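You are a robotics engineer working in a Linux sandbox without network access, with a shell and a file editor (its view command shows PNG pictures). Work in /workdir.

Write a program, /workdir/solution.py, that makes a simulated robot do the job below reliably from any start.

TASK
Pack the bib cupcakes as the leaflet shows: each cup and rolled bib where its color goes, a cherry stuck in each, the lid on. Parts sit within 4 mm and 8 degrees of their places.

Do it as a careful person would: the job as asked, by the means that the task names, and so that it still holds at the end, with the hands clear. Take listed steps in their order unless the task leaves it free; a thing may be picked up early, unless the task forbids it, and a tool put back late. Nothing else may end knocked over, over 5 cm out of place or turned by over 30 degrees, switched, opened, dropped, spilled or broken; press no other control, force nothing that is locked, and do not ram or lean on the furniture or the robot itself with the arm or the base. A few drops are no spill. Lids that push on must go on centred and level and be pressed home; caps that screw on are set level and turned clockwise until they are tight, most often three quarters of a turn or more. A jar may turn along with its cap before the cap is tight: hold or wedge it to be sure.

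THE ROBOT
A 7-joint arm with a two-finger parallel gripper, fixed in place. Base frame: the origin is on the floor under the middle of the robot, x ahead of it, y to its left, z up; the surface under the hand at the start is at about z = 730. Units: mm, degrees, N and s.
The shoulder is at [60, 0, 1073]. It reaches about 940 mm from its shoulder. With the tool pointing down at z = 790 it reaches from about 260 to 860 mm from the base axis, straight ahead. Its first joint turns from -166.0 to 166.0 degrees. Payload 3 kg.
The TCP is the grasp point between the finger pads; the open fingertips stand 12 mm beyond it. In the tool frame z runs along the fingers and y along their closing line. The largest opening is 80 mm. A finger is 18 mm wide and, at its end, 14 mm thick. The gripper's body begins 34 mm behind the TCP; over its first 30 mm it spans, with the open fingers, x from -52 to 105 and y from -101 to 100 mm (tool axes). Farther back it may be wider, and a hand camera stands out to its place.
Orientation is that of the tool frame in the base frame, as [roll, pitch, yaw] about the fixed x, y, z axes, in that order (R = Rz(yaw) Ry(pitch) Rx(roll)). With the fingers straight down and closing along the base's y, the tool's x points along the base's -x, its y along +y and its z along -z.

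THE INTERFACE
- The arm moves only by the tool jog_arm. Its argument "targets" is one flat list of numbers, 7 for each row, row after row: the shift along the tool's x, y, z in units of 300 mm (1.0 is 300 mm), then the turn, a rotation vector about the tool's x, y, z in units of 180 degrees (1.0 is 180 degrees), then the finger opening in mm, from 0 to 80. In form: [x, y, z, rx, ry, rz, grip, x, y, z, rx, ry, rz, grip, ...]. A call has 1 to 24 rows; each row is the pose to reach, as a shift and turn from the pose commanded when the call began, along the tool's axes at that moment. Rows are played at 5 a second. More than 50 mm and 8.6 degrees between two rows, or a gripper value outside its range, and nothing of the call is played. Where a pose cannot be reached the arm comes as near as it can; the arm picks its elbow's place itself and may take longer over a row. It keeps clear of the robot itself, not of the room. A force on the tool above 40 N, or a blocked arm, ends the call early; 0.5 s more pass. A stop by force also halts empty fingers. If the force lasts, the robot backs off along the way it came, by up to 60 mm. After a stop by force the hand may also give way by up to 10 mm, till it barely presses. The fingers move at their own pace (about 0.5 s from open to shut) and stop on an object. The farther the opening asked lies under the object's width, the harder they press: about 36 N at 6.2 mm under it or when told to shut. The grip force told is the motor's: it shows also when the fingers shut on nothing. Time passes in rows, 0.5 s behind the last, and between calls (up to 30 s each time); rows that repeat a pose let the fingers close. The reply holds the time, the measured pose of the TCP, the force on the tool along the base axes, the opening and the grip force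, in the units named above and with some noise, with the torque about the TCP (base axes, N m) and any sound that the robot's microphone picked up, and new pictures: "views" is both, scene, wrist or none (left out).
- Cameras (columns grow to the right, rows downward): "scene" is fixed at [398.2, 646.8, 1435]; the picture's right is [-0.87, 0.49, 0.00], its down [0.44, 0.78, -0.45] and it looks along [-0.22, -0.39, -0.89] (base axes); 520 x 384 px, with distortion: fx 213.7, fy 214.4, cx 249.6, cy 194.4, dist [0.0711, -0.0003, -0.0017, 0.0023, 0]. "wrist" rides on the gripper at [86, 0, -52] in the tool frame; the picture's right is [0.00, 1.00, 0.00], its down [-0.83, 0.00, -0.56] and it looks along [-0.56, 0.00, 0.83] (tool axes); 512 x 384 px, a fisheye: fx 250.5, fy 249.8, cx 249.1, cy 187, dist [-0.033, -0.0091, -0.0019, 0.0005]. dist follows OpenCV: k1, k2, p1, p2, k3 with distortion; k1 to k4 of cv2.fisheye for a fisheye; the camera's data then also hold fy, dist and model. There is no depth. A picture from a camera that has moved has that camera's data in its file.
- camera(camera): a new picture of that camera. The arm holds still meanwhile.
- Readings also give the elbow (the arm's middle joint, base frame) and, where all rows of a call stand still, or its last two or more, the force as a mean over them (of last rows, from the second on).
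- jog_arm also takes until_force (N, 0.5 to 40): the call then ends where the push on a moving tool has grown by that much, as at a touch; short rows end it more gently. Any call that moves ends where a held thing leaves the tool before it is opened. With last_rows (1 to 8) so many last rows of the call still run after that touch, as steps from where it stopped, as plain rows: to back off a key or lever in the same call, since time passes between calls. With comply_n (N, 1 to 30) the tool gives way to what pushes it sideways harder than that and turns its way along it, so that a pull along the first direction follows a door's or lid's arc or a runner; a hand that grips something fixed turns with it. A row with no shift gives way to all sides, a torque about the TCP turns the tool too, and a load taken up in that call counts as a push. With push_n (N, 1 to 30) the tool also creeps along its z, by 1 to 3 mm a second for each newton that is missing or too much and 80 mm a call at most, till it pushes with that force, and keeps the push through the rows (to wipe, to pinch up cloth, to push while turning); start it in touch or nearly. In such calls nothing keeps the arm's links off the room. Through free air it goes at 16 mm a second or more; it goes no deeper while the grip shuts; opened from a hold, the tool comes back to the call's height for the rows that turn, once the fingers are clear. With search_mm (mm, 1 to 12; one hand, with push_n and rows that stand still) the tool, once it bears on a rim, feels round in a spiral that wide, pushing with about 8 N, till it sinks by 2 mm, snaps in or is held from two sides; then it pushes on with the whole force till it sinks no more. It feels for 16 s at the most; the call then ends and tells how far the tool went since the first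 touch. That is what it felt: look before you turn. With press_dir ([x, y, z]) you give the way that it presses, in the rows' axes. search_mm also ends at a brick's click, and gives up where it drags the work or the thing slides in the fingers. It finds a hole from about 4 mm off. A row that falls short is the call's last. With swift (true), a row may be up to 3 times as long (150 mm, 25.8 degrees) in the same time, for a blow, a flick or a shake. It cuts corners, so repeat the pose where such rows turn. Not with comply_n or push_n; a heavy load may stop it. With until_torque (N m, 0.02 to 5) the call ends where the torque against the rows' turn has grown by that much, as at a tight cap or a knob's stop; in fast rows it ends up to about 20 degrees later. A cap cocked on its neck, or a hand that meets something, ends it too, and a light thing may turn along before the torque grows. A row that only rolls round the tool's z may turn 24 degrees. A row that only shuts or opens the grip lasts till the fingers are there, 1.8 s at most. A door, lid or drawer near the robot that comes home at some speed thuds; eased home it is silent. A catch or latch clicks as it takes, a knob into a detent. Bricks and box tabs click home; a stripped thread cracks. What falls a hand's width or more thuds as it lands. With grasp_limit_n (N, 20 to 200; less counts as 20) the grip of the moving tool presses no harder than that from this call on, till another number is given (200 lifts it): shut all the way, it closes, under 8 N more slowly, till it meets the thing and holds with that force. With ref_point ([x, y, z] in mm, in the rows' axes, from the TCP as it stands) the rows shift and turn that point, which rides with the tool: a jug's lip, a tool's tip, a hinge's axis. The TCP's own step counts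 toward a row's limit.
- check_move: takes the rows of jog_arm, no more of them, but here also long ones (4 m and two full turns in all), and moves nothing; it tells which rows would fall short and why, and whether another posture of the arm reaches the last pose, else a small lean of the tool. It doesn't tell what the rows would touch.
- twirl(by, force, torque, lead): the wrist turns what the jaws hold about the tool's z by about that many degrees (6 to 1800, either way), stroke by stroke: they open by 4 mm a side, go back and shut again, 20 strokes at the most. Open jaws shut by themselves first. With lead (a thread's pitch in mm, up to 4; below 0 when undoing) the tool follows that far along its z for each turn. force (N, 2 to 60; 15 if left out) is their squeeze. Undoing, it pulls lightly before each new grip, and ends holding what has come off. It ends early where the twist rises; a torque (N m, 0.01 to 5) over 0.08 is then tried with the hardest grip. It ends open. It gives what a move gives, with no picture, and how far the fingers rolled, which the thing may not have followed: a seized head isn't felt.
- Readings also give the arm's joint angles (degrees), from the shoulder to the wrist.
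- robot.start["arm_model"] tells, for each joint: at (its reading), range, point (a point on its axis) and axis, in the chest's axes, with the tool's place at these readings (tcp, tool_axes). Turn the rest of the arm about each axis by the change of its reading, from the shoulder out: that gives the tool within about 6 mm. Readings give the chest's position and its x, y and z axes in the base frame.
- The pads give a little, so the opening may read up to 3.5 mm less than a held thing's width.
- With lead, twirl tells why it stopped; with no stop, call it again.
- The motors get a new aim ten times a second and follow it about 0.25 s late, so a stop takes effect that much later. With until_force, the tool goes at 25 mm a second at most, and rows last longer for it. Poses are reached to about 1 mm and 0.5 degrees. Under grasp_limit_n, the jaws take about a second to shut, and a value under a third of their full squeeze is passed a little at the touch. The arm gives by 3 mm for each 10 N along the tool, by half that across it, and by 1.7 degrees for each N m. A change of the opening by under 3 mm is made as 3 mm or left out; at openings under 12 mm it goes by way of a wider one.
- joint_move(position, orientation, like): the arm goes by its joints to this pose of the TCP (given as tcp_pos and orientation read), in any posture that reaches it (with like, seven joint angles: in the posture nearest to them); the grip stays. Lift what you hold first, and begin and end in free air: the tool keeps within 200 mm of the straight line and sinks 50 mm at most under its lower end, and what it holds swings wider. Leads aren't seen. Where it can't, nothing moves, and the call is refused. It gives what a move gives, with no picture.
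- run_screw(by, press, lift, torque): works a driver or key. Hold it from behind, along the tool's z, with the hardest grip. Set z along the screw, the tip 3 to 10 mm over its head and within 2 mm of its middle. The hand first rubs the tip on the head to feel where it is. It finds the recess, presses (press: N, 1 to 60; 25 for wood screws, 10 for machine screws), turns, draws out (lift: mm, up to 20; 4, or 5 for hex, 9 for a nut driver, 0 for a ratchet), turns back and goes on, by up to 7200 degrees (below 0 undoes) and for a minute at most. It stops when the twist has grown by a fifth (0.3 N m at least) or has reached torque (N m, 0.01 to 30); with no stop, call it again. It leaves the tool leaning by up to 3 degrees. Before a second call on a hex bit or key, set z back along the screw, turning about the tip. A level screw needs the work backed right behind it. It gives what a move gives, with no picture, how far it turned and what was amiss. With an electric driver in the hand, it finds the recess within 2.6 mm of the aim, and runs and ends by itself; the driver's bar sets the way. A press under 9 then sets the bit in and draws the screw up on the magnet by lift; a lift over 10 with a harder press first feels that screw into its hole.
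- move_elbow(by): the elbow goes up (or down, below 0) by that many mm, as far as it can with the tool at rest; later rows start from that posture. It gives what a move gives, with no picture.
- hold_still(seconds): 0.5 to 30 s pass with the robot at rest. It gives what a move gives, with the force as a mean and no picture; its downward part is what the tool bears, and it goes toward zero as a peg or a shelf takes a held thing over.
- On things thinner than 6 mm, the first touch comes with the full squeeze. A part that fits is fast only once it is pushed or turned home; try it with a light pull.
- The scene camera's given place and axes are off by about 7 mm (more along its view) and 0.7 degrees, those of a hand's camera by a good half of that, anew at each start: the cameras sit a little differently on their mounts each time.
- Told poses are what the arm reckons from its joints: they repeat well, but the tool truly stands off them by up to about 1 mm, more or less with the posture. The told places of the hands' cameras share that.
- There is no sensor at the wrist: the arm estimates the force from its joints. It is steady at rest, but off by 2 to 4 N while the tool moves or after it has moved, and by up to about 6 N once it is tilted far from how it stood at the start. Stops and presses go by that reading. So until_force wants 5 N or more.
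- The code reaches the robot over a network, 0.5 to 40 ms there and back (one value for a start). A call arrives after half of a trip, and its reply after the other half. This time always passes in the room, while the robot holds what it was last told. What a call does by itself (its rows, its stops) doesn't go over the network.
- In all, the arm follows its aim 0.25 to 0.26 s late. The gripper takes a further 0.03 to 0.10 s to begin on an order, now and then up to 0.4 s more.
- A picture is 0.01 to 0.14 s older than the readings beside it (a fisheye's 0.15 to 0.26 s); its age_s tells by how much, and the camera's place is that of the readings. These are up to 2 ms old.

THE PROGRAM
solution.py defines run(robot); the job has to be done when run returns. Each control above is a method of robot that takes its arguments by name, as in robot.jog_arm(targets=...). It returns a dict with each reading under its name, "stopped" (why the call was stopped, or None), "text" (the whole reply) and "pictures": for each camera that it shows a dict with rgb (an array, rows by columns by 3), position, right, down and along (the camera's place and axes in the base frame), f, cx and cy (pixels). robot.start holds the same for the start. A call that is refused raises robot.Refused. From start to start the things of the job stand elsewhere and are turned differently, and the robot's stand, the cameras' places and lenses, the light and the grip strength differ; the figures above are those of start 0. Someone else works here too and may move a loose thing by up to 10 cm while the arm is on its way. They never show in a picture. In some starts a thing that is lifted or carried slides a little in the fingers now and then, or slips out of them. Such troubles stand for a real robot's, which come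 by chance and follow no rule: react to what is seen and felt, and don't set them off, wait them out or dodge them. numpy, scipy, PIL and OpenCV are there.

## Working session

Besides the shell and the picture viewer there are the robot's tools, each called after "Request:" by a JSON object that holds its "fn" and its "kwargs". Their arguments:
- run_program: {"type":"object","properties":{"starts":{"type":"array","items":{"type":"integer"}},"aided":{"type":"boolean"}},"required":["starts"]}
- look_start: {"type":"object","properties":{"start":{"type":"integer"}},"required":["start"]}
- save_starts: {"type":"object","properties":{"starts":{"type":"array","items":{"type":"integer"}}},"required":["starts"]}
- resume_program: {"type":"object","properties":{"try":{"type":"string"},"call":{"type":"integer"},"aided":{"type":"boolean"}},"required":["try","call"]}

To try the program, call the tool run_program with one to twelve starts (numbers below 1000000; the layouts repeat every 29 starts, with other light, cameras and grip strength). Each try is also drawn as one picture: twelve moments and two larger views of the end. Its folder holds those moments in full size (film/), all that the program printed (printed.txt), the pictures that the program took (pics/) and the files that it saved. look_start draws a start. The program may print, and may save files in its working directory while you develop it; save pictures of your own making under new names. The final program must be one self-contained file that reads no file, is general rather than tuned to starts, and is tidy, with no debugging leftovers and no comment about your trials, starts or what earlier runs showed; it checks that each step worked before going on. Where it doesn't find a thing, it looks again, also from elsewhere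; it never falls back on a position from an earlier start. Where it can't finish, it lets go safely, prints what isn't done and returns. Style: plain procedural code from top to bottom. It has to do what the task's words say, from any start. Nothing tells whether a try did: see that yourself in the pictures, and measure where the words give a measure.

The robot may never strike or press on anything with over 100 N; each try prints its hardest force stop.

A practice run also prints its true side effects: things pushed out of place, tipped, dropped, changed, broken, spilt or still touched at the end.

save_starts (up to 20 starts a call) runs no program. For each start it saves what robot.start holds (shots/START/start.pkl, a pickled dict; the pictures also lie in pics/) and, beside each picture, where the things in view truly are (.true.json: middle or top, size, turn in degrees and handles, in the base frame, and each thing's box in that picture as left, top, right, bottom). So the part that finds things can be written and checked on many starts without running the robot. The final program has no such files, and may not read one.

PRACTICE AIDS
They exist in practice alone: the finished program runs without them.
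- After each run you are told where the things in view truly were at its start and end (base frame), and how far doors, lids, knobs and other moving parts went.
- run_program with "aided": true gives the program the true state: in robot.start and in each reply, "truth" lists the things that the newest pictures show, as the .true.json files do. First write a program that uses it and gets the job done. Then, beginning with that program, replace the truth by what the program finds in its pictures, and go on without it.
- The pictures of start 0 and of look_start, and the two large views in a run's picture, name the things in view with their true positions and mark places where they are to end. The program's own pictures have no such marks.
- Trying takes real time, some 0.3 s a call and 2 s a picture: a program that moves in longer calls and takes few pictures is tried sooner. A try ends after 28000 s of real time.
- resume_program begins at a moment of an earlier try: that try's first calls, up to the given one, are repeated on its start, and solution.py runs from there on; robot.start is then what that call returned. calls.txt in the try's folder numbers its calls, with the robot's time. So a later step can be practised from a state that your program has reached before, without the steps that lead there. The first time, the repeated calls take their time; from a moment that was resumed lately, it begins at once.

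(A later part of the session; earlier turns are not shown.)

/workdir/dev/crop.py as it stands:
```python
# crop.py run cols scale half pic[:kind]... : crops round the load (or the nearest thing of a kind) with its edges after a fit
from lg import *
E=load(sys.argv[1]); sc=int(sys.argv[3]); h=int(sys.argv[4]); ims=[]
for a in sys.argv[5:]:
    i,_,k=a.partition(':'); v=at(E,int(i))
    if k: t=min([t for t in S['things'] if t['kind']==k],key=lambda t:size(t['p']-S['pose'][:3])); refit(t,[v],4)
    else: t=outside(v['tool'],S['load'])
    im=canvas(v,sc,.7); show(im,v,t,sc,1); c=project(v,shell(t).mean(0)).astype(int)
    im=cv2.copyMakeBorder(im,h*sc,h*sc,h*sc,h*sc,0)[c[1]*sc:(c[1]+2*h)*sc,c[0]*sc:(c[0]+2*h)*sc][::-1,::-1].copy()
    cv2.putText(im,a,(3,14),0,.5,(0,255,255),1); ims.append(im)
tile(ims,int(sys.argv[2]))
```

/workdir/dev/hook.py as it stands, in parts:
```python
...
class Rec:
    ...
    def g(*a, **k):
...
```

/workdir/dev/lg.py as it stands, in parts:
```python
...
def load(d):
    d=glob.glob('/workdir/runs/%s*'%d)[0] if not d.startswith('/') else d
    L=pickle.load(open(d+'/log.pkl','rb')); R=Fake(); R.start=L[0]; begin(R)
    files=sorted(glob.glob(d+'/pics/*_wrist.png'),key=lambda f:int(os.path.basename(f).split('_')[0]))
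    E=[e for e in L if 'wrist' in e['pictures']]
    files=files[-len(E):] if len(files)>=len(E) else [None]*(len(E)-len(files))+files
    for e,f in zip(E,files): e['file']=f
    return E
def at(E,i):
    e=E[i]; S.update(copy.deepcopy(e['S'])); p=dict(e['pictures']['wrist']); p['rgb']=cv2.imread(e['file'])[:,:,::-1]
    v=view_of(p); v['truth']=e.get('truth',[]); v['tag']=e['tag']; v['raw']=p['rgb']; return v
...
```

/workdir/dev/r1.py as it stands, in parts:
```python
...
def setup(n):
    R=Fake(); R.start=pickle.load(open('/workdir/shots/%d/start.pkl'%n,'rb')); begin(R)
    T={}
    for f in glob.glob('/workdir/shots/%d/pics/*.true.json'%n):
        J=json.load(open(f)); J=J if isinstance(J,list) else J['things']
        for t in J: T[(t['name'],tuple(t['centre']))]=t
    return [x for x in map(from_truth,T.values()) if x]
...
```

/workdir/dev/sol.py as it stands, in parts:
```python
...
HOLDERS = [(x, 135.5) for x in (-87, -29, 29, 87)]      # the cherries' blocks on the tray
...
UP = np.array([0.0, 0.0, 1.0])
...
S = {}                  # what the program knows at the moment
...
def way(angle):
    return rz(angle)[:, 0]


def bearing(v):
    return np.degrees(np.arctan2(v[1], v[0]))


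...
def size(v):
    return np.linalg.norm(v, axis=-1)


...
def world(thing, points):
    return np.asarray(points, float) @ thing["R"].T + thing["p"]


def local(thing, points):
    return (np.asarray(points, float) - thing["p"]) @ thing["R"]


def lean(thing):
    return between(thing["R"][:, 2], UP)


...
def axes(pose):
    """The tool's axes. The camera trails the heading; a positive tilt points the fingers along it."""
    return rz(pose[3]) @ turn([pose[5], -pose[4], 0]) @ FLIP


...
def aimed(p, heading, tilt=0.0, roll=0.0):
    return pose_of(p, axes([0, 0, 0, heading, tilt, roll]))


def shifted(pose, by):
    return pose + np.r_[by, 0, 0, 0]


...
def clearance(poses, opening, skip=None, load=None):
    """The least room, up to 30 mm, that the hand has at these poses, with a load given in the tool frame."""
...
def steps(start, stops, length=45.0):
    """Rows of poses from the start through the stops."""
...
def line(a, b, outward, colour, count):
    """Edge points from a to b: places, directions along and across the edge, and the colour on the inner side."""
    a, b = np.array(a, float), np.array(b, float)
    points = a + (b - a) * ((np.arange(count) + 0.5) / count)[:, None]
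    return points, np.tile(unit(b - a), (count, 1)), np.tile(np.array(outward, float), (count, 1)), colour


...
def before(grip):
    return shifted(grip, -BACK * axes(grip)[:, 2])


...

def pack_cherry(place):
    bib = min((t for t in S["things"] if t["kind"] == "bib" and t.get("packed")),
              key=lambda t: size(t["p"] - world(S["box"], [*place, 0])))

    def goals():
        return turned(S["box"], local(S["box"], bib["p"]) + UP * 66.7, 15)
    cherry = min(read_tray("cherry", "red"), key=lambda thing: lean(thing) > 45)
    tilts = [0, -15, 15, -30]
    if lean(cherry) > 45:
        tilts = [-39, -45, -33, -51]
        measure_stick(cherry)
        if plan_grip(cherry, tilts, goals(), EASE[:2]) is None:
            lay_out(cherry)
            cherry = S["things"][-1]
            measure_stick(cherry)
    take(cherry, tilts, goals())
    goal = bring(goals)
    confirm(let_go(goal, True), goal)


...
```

```bash
cd /workdir; for s in 70 60; do echo "== $s"; grep "cherry\|lid\|elbow\|STOP" runs/024_start$s/trace.txt | grep -v "fit box\|fit insert\|pack_round/bring: STOP\|measure_stick: fit" | sed 's/stopped in row/row/; s/the force on the tool changed by as much as was aske\?/touch/; s/pack_cherry/pc/' | cut -c1-170 | tail -n 70; done; echo; head -24 runs/024_start72/trace.txt | cut -c1-200
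```

```text
== 70
c4 p1 survey: elbow [ 60. -22.   3. 143.   1.  58.   6.] t 6.5 moved [-0.2  0.  -0.2]
c13 p6 calibrate: fit lid 0.52 err [-1.2 -1.3 -0.2] yaw 0.2 lean 0.3/0
c13 p6 : lens [-2.41, 0.29, -3.3, 0.17, 0.31, -0.66] [('insert', 0.84), ('box', 0.89), ('tray', 1.39), ('lid', 0.61), ('leaflet', 1.41)]
c29 p10 pack_insert/bring: STOP row 24: touch [378.8 548.7 773.6] F [-1.   1.8  0.8] w 2.0
c192 p46 pc: tray [('cherry', 0.87), ('cherry', 0.88), ('cherry', 0.89), ('cherry', 0.87)]
c194 p47 take/check_near: fit cherry 0.88 err [ 1.4  0.  -0.2] lean 2.8/5
c200 p47 pc: took cherry pose [662. 499. 856. 105.  -0.  -0.] w 16.5 j [ 37.  60.   4.  57.  -4.  63. -64.]
c202 p48 pc/bring: load [0.9 0.  0.3] [-0.0, -0.05, -1.0] w 16.5 err [ 1.  -0.5  1.9] lean 5.7/6 0.78 0.78 1
c204 p48 pc/bring: STOP row 10: touch [321.5 553.2 829. ] F [ 0.5 -0.1  2. ] w 16.5
c207 p49 pc/bring: load [1.5 0.  0.1] [0.2, -0.05, -0.98] w 16.5 err [-0.   0.8  2.9] lean 11.9/3 0.69 0.82 8
c209 p49 pc: seated pose [320.3 553.6 808.3 104.8 -11.1  -3. ] dz 4.8 F [0.3 0.7 1.4] j [ 65.  36.   2. 107. -14.  45. -27.]
c214 p50 pc/confirm: fit cherry 1.00 err [-0.5  0.3 -0. ] lean 0.1/2
c218 p52 pc: tray [('cherry', 0.88), ('cherry', 0.9), ('cherry', 0.9)]
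c220 p53 take/check_near: fit cherry 0.86 err [-0.4 -3.1 -0.2] lean 0.1/3
c226 p53 pc: took cherry pose [699. 455. 856. 105.   0.   0.] w 16.3 j [ 36.  60.  -1.  56.   2.  64. -70.]
c228 p54 pc/bring: load [-1.2 -0.1  1.3] [0.21, 0.05, -0.98] w 16.3 err [-0.1  1.   1.7] lean 12.6/5 0.69 0.78 8
c230 p54 pc/bring: STOP row 11: touch [380.2 491.4 828.4] F [ 0.4 -0.6 -1.1] w 16.3
c233 p55 pc/bring: load [-1.5 -0.1  1.2] [0.4, 0.05, -0.91] w 16.3 err [-2.1  6.3  1. ] lean 11.6/21 0.74 0.85 9
c235 p55 pc: seated pose [379.4 491.2 809.9 104.8 -23.8   2.7] dz 4.5 F [-0.5 -0.1  1.1] j [ 63.  38.  -3. 102. -14.  60. -34.]
c240 p56 pc/confirm: fit cherry 0.92 err [-3.2 10.  -2. ] dir 67 lean 0.2/57
c244 p58 pc: tray [('cherry', 0.9), ('cherry', 0.89)]
c249 p60 pc: stick err [-0.3 -1.3  0.2] dir -1 lean 78.0/78
c249 p60 pc: plan None 0.1s
c249 p60 lay_out/take: TROUBLE no way to take the cherry
c251 p60 pc/read_tray: elbow [ 31.  16.   1. 114.  -1.  50.   3.] t 434.7 moved [ 0.  -0.2 -0.4]
c254 p62 pc: tray [('cherry', 0.9), ('cherry', 0.9)]
c259 p64 pc: stick err [-0.3 -0.9  0.2] dir -2 lean 78.0/78
c259 p64 pc: plan None 0.1s
c259 p64 lay_out/take: TROUBLE no way to take the cherry
c263 p66 pc: tray [('cherry', 0.9), ('cherry', 0.9)]
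c268 p68 pc: stick err [-0.5 -1.1  0.2] dir -2 lean 78.0/78
c268 p68 pc: plan None 0.1s
c270 p69 take/check_near: fit cherry 0.97 err [ 0.2 -0.   0.3] dir -1 lean 78.6/78
c276 p69 pc/lay_out: took cherry pose [749. 385. 834. -58.   0.   0.] w 16.3 j [ 40.  66. -21.  52.  21.  65.  80.]
c287 p71 pc: stick err [0.  0.7 0.2] dir 0 lean 78.0/78
c289 p72 take/check_near: fit cherry 1.00 err [-0.   0.7  0. ] dir -0 lean 77.5/78
c295 p72 pc: took cherry pose [555. 272. 837.  76. -39.  -0.] w 16.5 j [ 43.  39.  -7.  98. -20.  76. -29.]
c297 p73 pc/bring: load [-4.  -0.1  4.5] [-0.63, 0.01, -0.78] w 16.5 err [ 1.8 -0.8  0.3] lean 0.5/1 0.75 0.8 19
c299 p73 pc: seated pose [383.5 601.8 809.  120.4  38.8   0.7] dz 4.4 F [0.7 1.  2.8] j [ 18.  53.  43. 106.  12.  20. -88.]
c304 p74 pc/confirm: fit cherry 0.97 err [ 0.9 -0.1 -0. ] lean 0.1/5
c308 p76 pc: tray [('cherry', 0.9)]
c314 p78 pc: stick err [-0.1  0.   0.2] dir 0 lean 78.0/78
c314 p78 pc: plan None 0.3s
c316 p79 take/check_near: fit cherry 0.91 err [-0.4 -1.   0.2] dir -0 lean 78.2/78
c322 p79 pc/lay_out: took cherry pose [706. 334. 834.  12.  -0.   0.] w 16.3 j [27. 48.  1. 81. -0. 51. 16.]
c333 p81 pc: stick err [-0.2 -0.   0.2] dir -0 lean 78.0/78
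c335 p82 take/check_near: fit cherry 1.00 err [-0.1 -0.2  0. ] dir -1 lean 77.5/78
c341 p82 pc: took cherry pose [554. 272. 837.  45. -39.  -0.] w 16.7 j [ 29.  44.   4.  87. -11.  87.  -8.]
c343 p83 pc/bring: load [-3.8 -0.1  5.1] [-0.63, 0.01, -0.78] w 16.7 err [ 0.9 -0.5  0.6] lean 0.8/3 0.8 0.8 1
c345 p83 pc: seated pose [439.4 542.6 808.3 119.6  38.9   0.8] dz 3.0 F [-0.6  0.6  4.3] j [  2.  58.  50. 109.  -4.  23. -82.]
c350 p84 pc/confirm: fit cherry 0.94 err [-0.7  0.8 -0. ] lean 0.3/3
c352 p85 take/check_near: fit lid 0.91 err [-0.5 -0.4 -0.5] yaw 0.4 lean 0.1/0
c358 p85 pack_lid: took lid pose [268. 826. 919.  43.  20.   0.] w 17.6 j [ 75.  63.   7.  46. -20.  55.  43.]
c360 p86 pack_lid/bring: load [32.4  0.1 96.1] [-0.34, -0.0, -0.94] w 17.6 err [-0.3  0.6 -1.1] yaw -0.1 lean 0.2/0 0.74 0.74 19
c362 p86 pack_lid/bring: STOP row 23: touch [380.5 547.  852.1] F [-0.5  0.5  2. ] w 17.6
c362 p86 pack_lid: seated pose [380.5 547.  852.1 134.4  20.1  -0.2] dz -1.3 F [-0.5  0.5  2. ] j [ 12.  43.  46. 112. -16.  35. -72.]
c363 p86 pack_lid: STOP row 5: touch [380.7 546.9 852.1] F [-0.4  0.   2.8] w 17.6
c368 p87 pack_lid/confirm: fit lid 0.83 err [ 1.4 -0.4 -0.3] yaw 0.3 lean 0.2/0
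== 60
c6 p2 survey: elbow [ 84. -16.   5. 138.   2.  58.   6.] t 7.9 moved [-0.2  0.  -0.6]
c13 p6 calibrate: fit lid 0.62 err [-0.6  0.3 -0.2] yaw 0.1 lean 0.2/0
c13 p6 : lens [-0.29, -2.19, -1.08, -0.5, 0.47, 0.2] [('insert', 0.81), ('box', 0.96), ('tray', 1.46), ('lid', 0.69), ('leaflet', 1.44)]
c37 p13 pack_insert/bring: STOP row 24: touch [376.  544.4 773.1] F [ 1.5 -0.1  0. ] w 1.9
c198 p48 pc: tray [('cherry', 0.9), ('cherry', 0.9), ('cherry', 0.89), ('cherry', 0.88)]
c203 p50 pc: stick err [0.4 0.9 0.2] dir -1 lean 78.0/78
c203 p50 pc: plan None 0.5s
c205 p51 take/check_near: fit cherry 0.97 err [0.1 2.2 0.2] dir -0 lean 78.3/78
c211 p51 pc/lay_out: took cherry pose [700. 316. 835.  85.   0.  -0.] w 16.2 j [ 33.  46.  -8.  86.   8.  48. -64.]
c221 p53 pc: stick err [-0.  -0.2  0.2] dir -1 lean 78.0/78
c223 p54 take/check_near: fit cherry 0.98 err [-0.2  0.6  0. ] dir -1 lean 77.4/78
c229 p54 pc: took cherry pose [556. 272. 837.  47. -39.  -0.] w 16.7 j [ 47.  46. -19.  87.   2.  87. -19.]
c232 p55 pc/bring: load [-8.3  0.5 10.1] [-0.62, 0.02, -0.79] w 16.7 err [4.7 1.2 0. ] lean 1.5/1 0.6 0.74 19
c234 p55 pc: seated pose [413.1 577.7 806.3   5.   38.2   1.5] dz -0.2 F [0.  2.3 2.3] j [100.  51. -42. 110. -19.  12.  88.]
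c239 p56 pc/confirm: fit cherry 1.00 err [ 1.1 -0.  -0. ] lean 0.1/5
c241 p56 pc/read_tray: elbow [ 31.  16.   1. 114.  -0.  49.   3.] t 451.9 moved [ 0.3 -0.2 -0.4]
c244 p58 pc: tray [('cherry', 0.9), ('cherry', 0.89), ('cherry', 0.88)]
c249 p60 pc: stick err [ 0.1 -0.2  0.2] dir -1 lean 78.0/78
c251 p61 take/check_near: fit cherry 1.00 err [-0.4  0.8  0. ] dir -1 lean 77.4/78
c253 p61 pc/take: STOP row 4: touch [720.8 391.3 764.6] F [-0.8  0.9 -1.7] w 25.9
c254 p61 pc/take: TROUBLE the hand met something on its way to the cherry
c258 p63 pc: tray [('cherry', 0.9), ('cherry', 0.89), ('cherry', 0.89)]
c263 p65 pc: stick err [0.4 0.3 0.2] dir -1 lean 78.0/78
c265 p66 take/check_near: fit cherry 0.98 err [-0.3  1.   0. ] dir -0 lean 77.5/78
c265 p66 pc/take: plan None 0.1s
c265 p66 pc/take: TROUBLE no way to take the cherry
c267 p66 pc/read_tray: elbow [ 31.  16.   1. 114.   0.  50.   3.] t 513.2 moved [-0.6  0.5  0.5]
c270 p68 pc: tray [('cherry', 0.87), ('cherry', 0.87), ('cherry', 0.86)]
c275 p70 pc: stick err [0.7 0.2 0.2] dir -2 lean 78.0/78
c277 p71 take/check_near: fit cherry 1.00 err [-0.4  0.7  0. ] dir -1 lean 77.4/78
c279 p71 pc/take: STOP row 4: touch [720.9 391.1 764.6] F [-1.7  0.9  2.1] w 34.0
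c280 p71 pc/take: TROUBLE the hand met something on its way to the cherry

c2 p0 survey: elbow [-20. -26.  -2. 147.  -1.  59.  -2.] t 3.0 moved [ 0.1 -0.2  0. ]
c5 p1 survey: elbow [ 27. -26.   3. 147.   2.  59.   3.] t 7.3 moved [ 0.1 -0.2  0.5]
c10 p3 survey: elbow [ 77. -19.   2. 140.   1.  58.   7.] t 13.4 moved [-0.4 -0.3  0.4]
c17 p7 calibrate: fit insert 0.97 err [-0.5  0.   0.1] yaw 0.0 lean 0.1/0
c17 p7 calibrate: fit insert 0.98 err [-0.5  0.1 -0.1] yaw 0.0 lean 0.1/0
c17 p7 calibrate: fit lid 0.75 err [-0.2 -2.3 -0.3] yaw 0.1 lean 0.2/0
c17 p7 : lens [2.94, 2.13, -1.17, -0.14, 0.25, -0.33] [('insert', 0.88), ('box', 0.83), ('tray', 1.51), ('lid', 0.9), ('leaflet', 1.5)]
c19 p8 find_front: fit box 0.64 err [-0.9 -1.4 -0. ] yaw 1.0 lean 0.0/0
c21 p9 pack_insert/inspect: fit box 0.72 err [-0.3 -0.2 -0. ] yaw 0.6 lean 0.0/0
c23 p10 take/check_near: fit insert 0.99 err [-0.2  0.4 -0.3] yaw 0.0 lean 0.2/0
c29 p10 pack_insert: took insert pose [121. 555. 859. 130.  -0.   0.] w 0.7 j [ 64.  22.  19. 125. -12.  35. -38.]
c29 p10 pack_insert/bring: TROUBLE the insert has slipped out of the hand
c35 p14 pack_round: tray [('green bib', 0.46), ('blue bib', 0.72), ('yellow bib', 0.63), ('brown cup', 0.51)]
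c37 p15 take/check_near: fit brown cup 0.71 err [ 0.  -1.3 -0. ] lean 0.0/0
c43 p15 pack_round: took brown cup pose [610.  48. 858.  90.   0.  10.] w 3.1 j [ 11.  24.  -7. 119.   5.  48. -89.]
c46 p16 pack_round/bring: load [-0.1 19.  40.4] [0.01, 0.18, -0.98] w 3.1 err [-0.6 -0.   0.1] lean 1.7/1 0.98 0.98 1
c46 p16 pack_round/bring: fit box 0.68 err [-1.5 -0.4 -0. ] yaw 0.4 lean 0.0/0
c46 p16 pack_round/bring: fit insert 0.00 err [-511.2  373.4  -38.3] yaw 41.0 lean 0.2/0
c48 p16 pack_round/bring: STOP stopped in row 23: the force on the tool changed by as much as was ask [195.6 532.1 772.1] F [2.  0.3 2.8] w 3.1
c48 p16 pack_round: seated pose [195.6 532.1 772.1  41.4  -0.8  10.3] dz 1.7 F [2.  0.3 2.8] j [ 62.  32.  12. 128.  10.  16.  21.]
c53 p17 confirm/inspect: fit box 0.69 err [-0.2  0.1 -0. ] yaw 0.5 lean 0.0/0
c53 p17 pack_round/confirm: fit brown cup 0.92 err [-0.8  1.2 -1. ] lean 0.0/0
c57 p19 pack_round: tray [('green bib', 0.8), ('blue bib', 0.5), ('yellow bib', 0.74), ('white cup', 0.49), ('white cup', 0.42)]
c57 p19 pack_round/take: plan None 24.8s
```

```bash
cd /workdir/dev; python crop.py 024_start70 4 5 40 47:cherry 48 49 53:cherry 54 55 73 83; cp a.png b.png; python lg.py 024_start60 2 1.5 1 58 61 71 55; python - <<'E'
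import pickle,numpy as np
for r in '024_start72','024_start70','021_start64':
    L=pickle.load(open('../runs/%s/log.pkl'%r,'rb'))
    print(r,[(e['n'],e['gripper_width'],e['grasp_force']) for e in L if 'grasp_force' in e and e['row'] and e['row'][-1]==0 and (e['n']<45 or 155<e['n']<170)])
E
```

```text
024_start72 [(27, 2.0, 26.1), (28, 0.7, 44.4), (29, 0.7, 43.9), (32, 0.7, 44.0), (34, 0.7, 44.1), (41, 3.1, 22.3), (42, 3.1, 22.6), (43, 3.1, 22.6), (44, 3.1, 22.4)]
024_start70 [(23, 2.0, 32.1), (24, 2.0, 32.6), (25, 2.0, 31.8), (26, 2.0, 32.1), (28, 2.0, 32.3), (29, 2.0, 32.6), (42, 3.1, 23.3), (43, 3.1, 22.7), (44, 3.1, 23.0), (158, 44.9, 31.7), (159, 44.9, 31.5), (160, 44.9, 32.1), (161, 44.9, 31.9), (163, 44.9, 31.7), (164, 44.9, 32.0)]
021_start64 [(27, 1.9, 37.7), (28, 1.9, 38.2), (29, 1.9, 37.8), (30, 1.9, 37.8), (32, 1.9, 38.1), (33, 1.9, 38.0), (160, 45.0, 18.1), (161, 45.0, 18.7), (162, 45.0, 18.2), (163, 22.3, 0.1)]
```

View /workdir/dev/b.png

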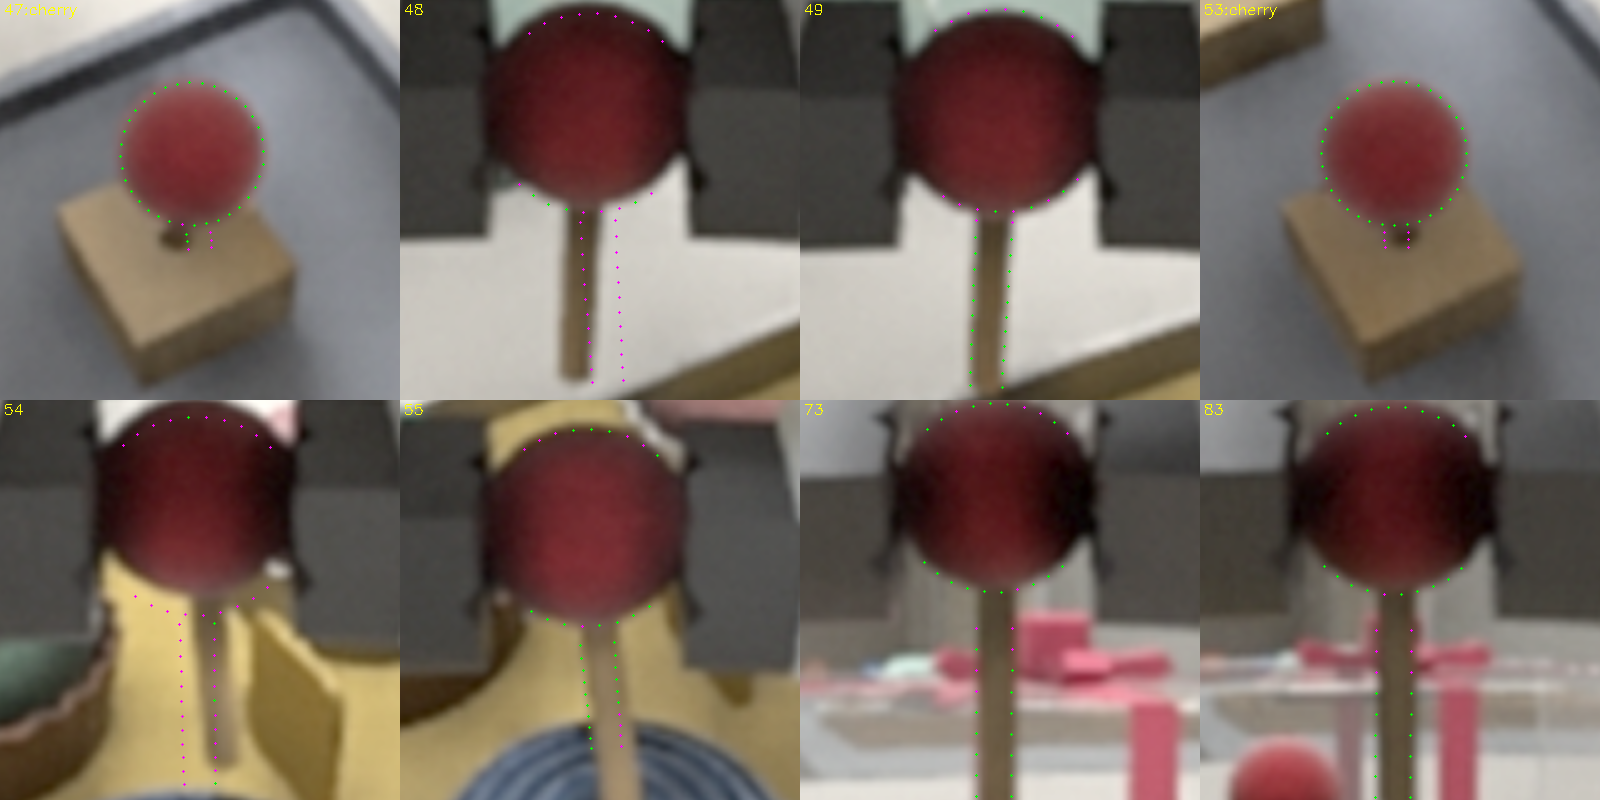

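View /workdir/dev/a.png

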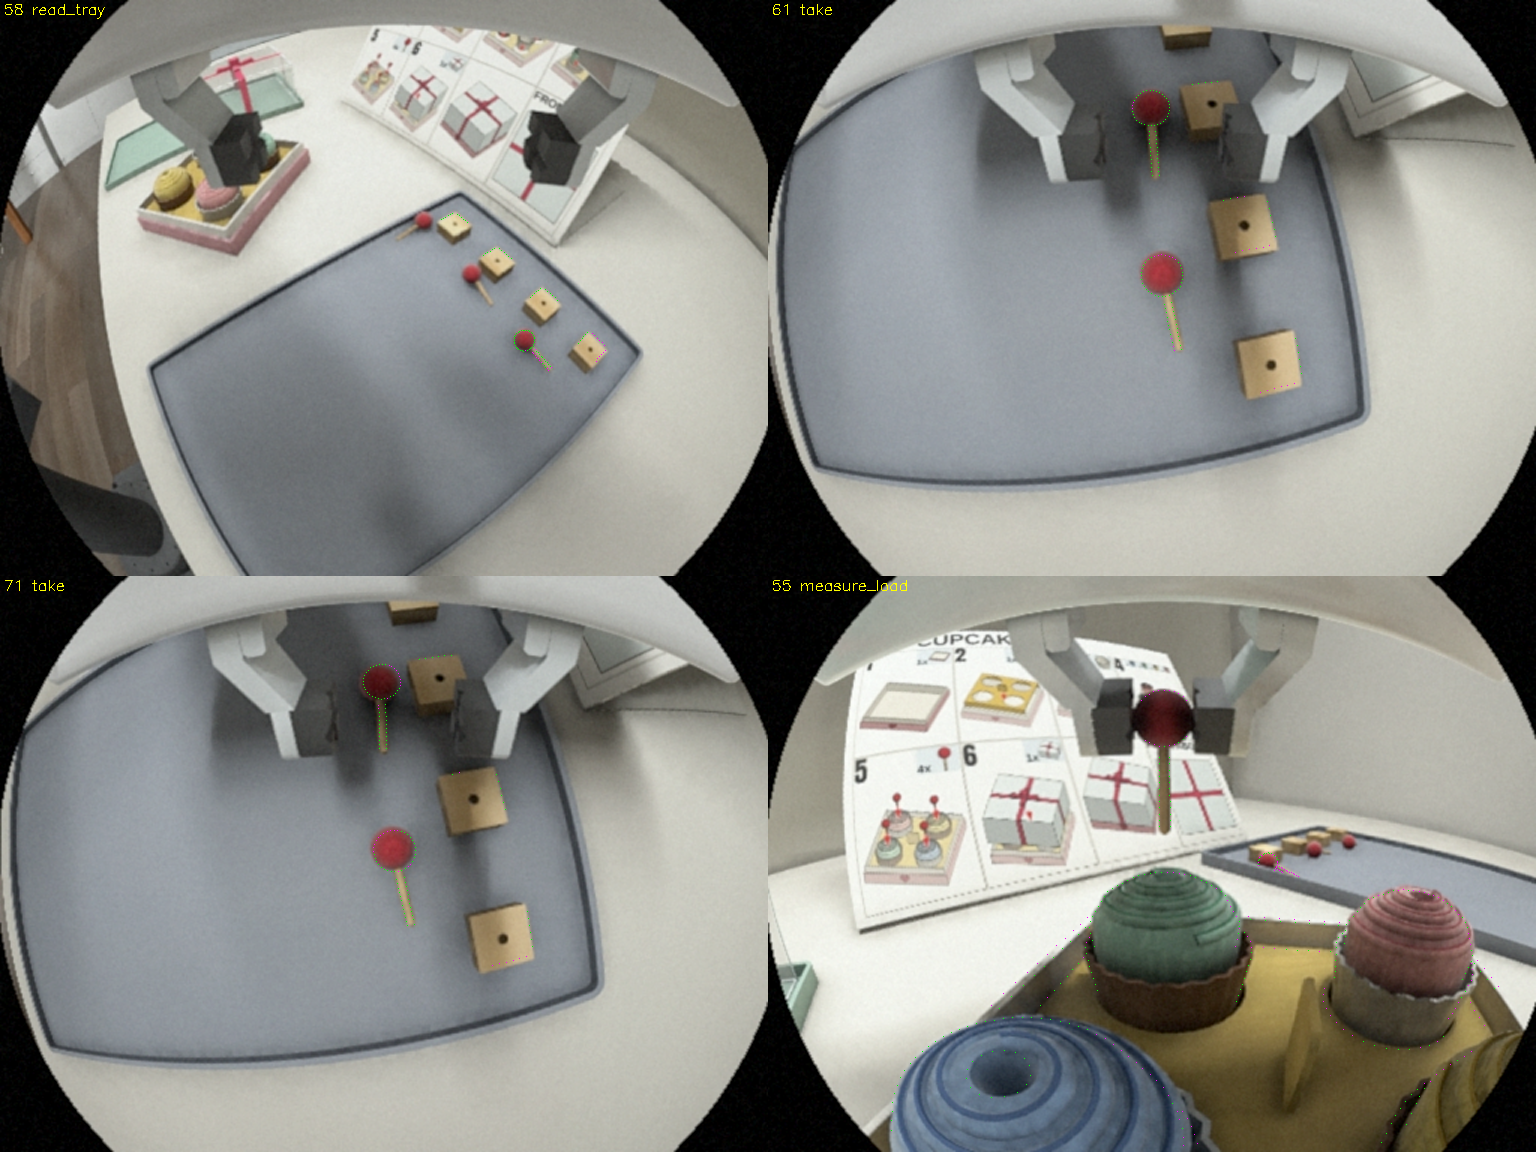

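```bash
cd /workdir/dev; grep "fit box\|confirm: fit.*bib" ../runs/024_start70/trace.txt | awk '{print $2,$5,$6,$7,$8,$9,$10,$11,$12,$13}' | tail -n 26 | paste - - ; cat > q11.py <<'E'
from lg import *
E=load('024_start60'); v=at(E,61); ch=min([t for t in S['things'] if t['kind']=='cherry'],key=lambda t:size(t['p']-S['pose'][:3]))
print(local(S['tray'],ch['p']),S['pose'],[t['kind'] for t in S['things']]); g=shifted(S['pose'],62*axes(S['pose'])[:,2]); print(g)
for d in (0,-5,-10,-15,-20,-30): print(d,[round(clearance([shifted(g,d*axes(g)[:,2])],o,skip=ch),1) for o in (26,34)])
print(clearance(steps(before(g),[g],21),26,skip=ch))
E
python q11.py;  python lg.py 024_start70 2 1.5 1 48 54 73 83
```

```text
p27 box 0.64 err [ 1.2 -0.3 -0. ] yaw	p28 box 0.78 err [ 0.3 0.6 -0. ] yaw
p31 box 0.62 err [ 0.7 1.1 -0. ] yaw	p32 box 0.78 err [ 0.4 0.4 -0. ] yaw
p32 green bib 0.82 err [ 0.5 1.8 -0. ]	p35 box 0.78 err [ 0.7 0.2 -0. ] yaw
p36 box 0.76 err [ 0.2 0.5 -0. ] yaw	p36 blue bib 0.86 err [ 1.4 0.7 -0. ]
p39 box 0.75 err [ 1.2 0.4 -0. ] yaw	p40 box 0.75 err [ 0.1 0.4 -0. ] yaw
p40 pink bib 0.84 err [ 0.1 0.9 -0. ]	p43 box 0.59 err [ 1.3 0.6 -0. ] yaw
p44 box 0.77 err [ 0.2 0.4 -0. ] yaw	p44 yellow bib 0.65 err [ 0.2 -0.1 -0. ]
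p48 box 0.87 err [ 0.1 0.9 -0. ] yaw	p49 box 0.82 err [ 0.1 1.1 -0. ] yaw
p50 box 0.77 err [ 0.3 0.5 -0. ] yaw	p54 box 0.87 err [ 0.7 0.5 -0. ] yaw
p55 box 0.86 err [ 0.5 0.6 -0. ] yaw	p56 box 0.79 err [ 0.5 0.3 -0. ] yaw
p73 box 0.59 err [ 0.8 1.4 -0. ] yaw	p74 box 0.89 err [ 0.6 0.7 -0. ] yaw
p83 box 0.69 err [ 0.7 1.3 -0. ] yaw	p84 box 0.88 err [ 0.7 0.6 -0. ] yaw
p86 box 0.55 err [ 0.5 1. -0. ] yaw	p87 box 0.55 err [ 0.7 0.2 -0. ] yaw
[43.4 97.6 13.8] [706.3 411.6 803.6 124.  -33.2  -0.4] ['box', 'lid', 'leaflet', 'insert', 'cup', 'cup', 'cup', 'cup', 'bib', 'bib', 'bib', 'bib', 'cherry', 'tray', 'cherry', 'cherry', 'cherry']
[725.7 383.7 751.7 124.  -33.2  -0.4]
0 [np.float64(2.5), np.float64(2.5)]
-5 [np.float64(0.3), np.float64(0.1)]
-10 [np.float64(2.6), np.float64(2.4)]
-15 [np.float64(0.2), np.float64(0.2)]
-20 [np.float64(4.4), np.float64(4.4)]
-30 [np.float64(12.8), np.float64(12.8)]
2.5086734093913927
```

View /workdir/dev/a.png

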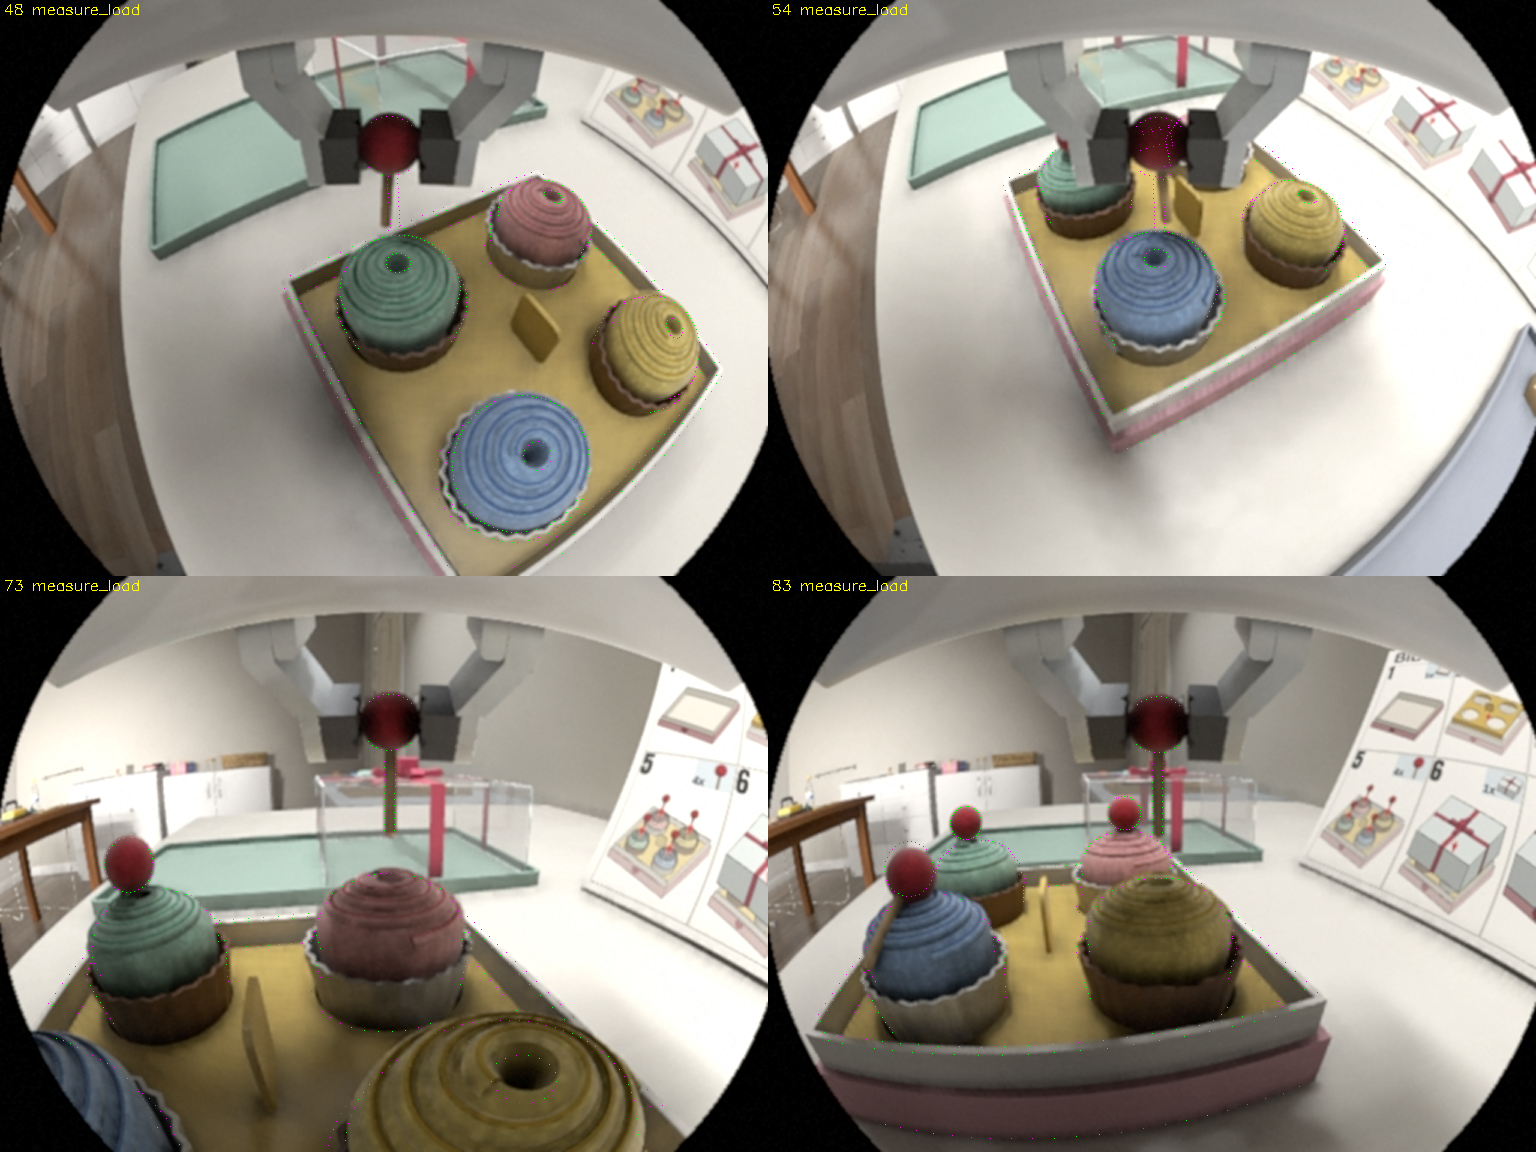

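```bash
cd /workdir/dev; cat > r2.py <<'E'
from r1 import *
import matplotlib; matplotlib.use('Agg')
E
cat > r2.py <<'E'
from r1 import *
im=np.full((5*260,6*300,3),255,np.uint8)
for n in range(29):
    T=setup(n); g=lambda k:[t for t in T if t['kind']==k]
    if not g('tray'): print(n,'no tray'); continue
    tray=g('tray')[0]; S['things']=[tray]+g('cherry'); out=[]
    o=np.array([n%6*300+150,n//6*260+220]); P=lambda p:tuple((o+local(tray,p)[:2]*[1,-1]).astype(int).tolist())
    cv2.putText(im,str(n),tuple((o+[-140,-190]).tolist()),0,.6,(0,0,0),1)
    cv2.rectangle(im,tuple((o+[-125,-180]).tolist()),tuple((o+[125,30]).tolist()),(150,150,150),1)
    for x,y in HOLDERS: cv2.rectangle(im,tuple((o+[x-11,-int(y)-11]).tolist()),tuple((o+[x+11,-int(y)+11]).tolist()),(60,140,200),-1)
    for c in g('cherry'):
        cv2.circle(im,P(c['p']),9,(0,0,200),-1); cv2.line(im,P(c['p']),P(world(c,-UP*34)),(0,0,0),2)
        if lean(c)>45:
            b=bearing(c['R'][:,2]); best=[]
            for op,offs in ((26,[(0,0)]),(22,[(0,0)]),(22,[(x,0) for x in(-4,0,4)])):
                r=-9
                for a in range(-45,46,9):
                    for x,y in offs:
                        q=aimed(c['p']+UP*5.1+way(b+a)*x,b+a); r=max(r,clearance([shifted(q,UP*z) for z in (0,4,8,12)],op,skip=c))
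                best.append(round(r,1))
            out.append(tuple(map(float,best)))
    print(n,[x for x in out if x[0]<4])
cv2.imwrite('a.png',im)
E
python r2.py | grep -v "\[\]"
```

```text
0 [(0.3, 2.3, 3.1)]
1 no tray
2 [(-0.6, -1.9, -1.2), (-2.3, -2.0, 0.4)]
3 no tray
4 no tray
5 [(0.3, 1.6, 1.6)]
7 [(-1.3, -1.7, 0.4)]
9 [(-1.5, -1.4, -1.1)]
10 [(0.6, 0.4, 4.4), (-1.1, -1.9, -1.0)]
14 no tray
15 no tray
16 no tray
17 [(1.6, 1.9, 5.8)]
18 no tray
19 no tray
20 [(3.2, 3.2, 3.3)]
21 [(3.1, 3.1, 3.3), (-1.5, -0.4, -0.3), (-4.7, -3.4, -1.0)]
25 no tray
26 no tray
27 no tray
```

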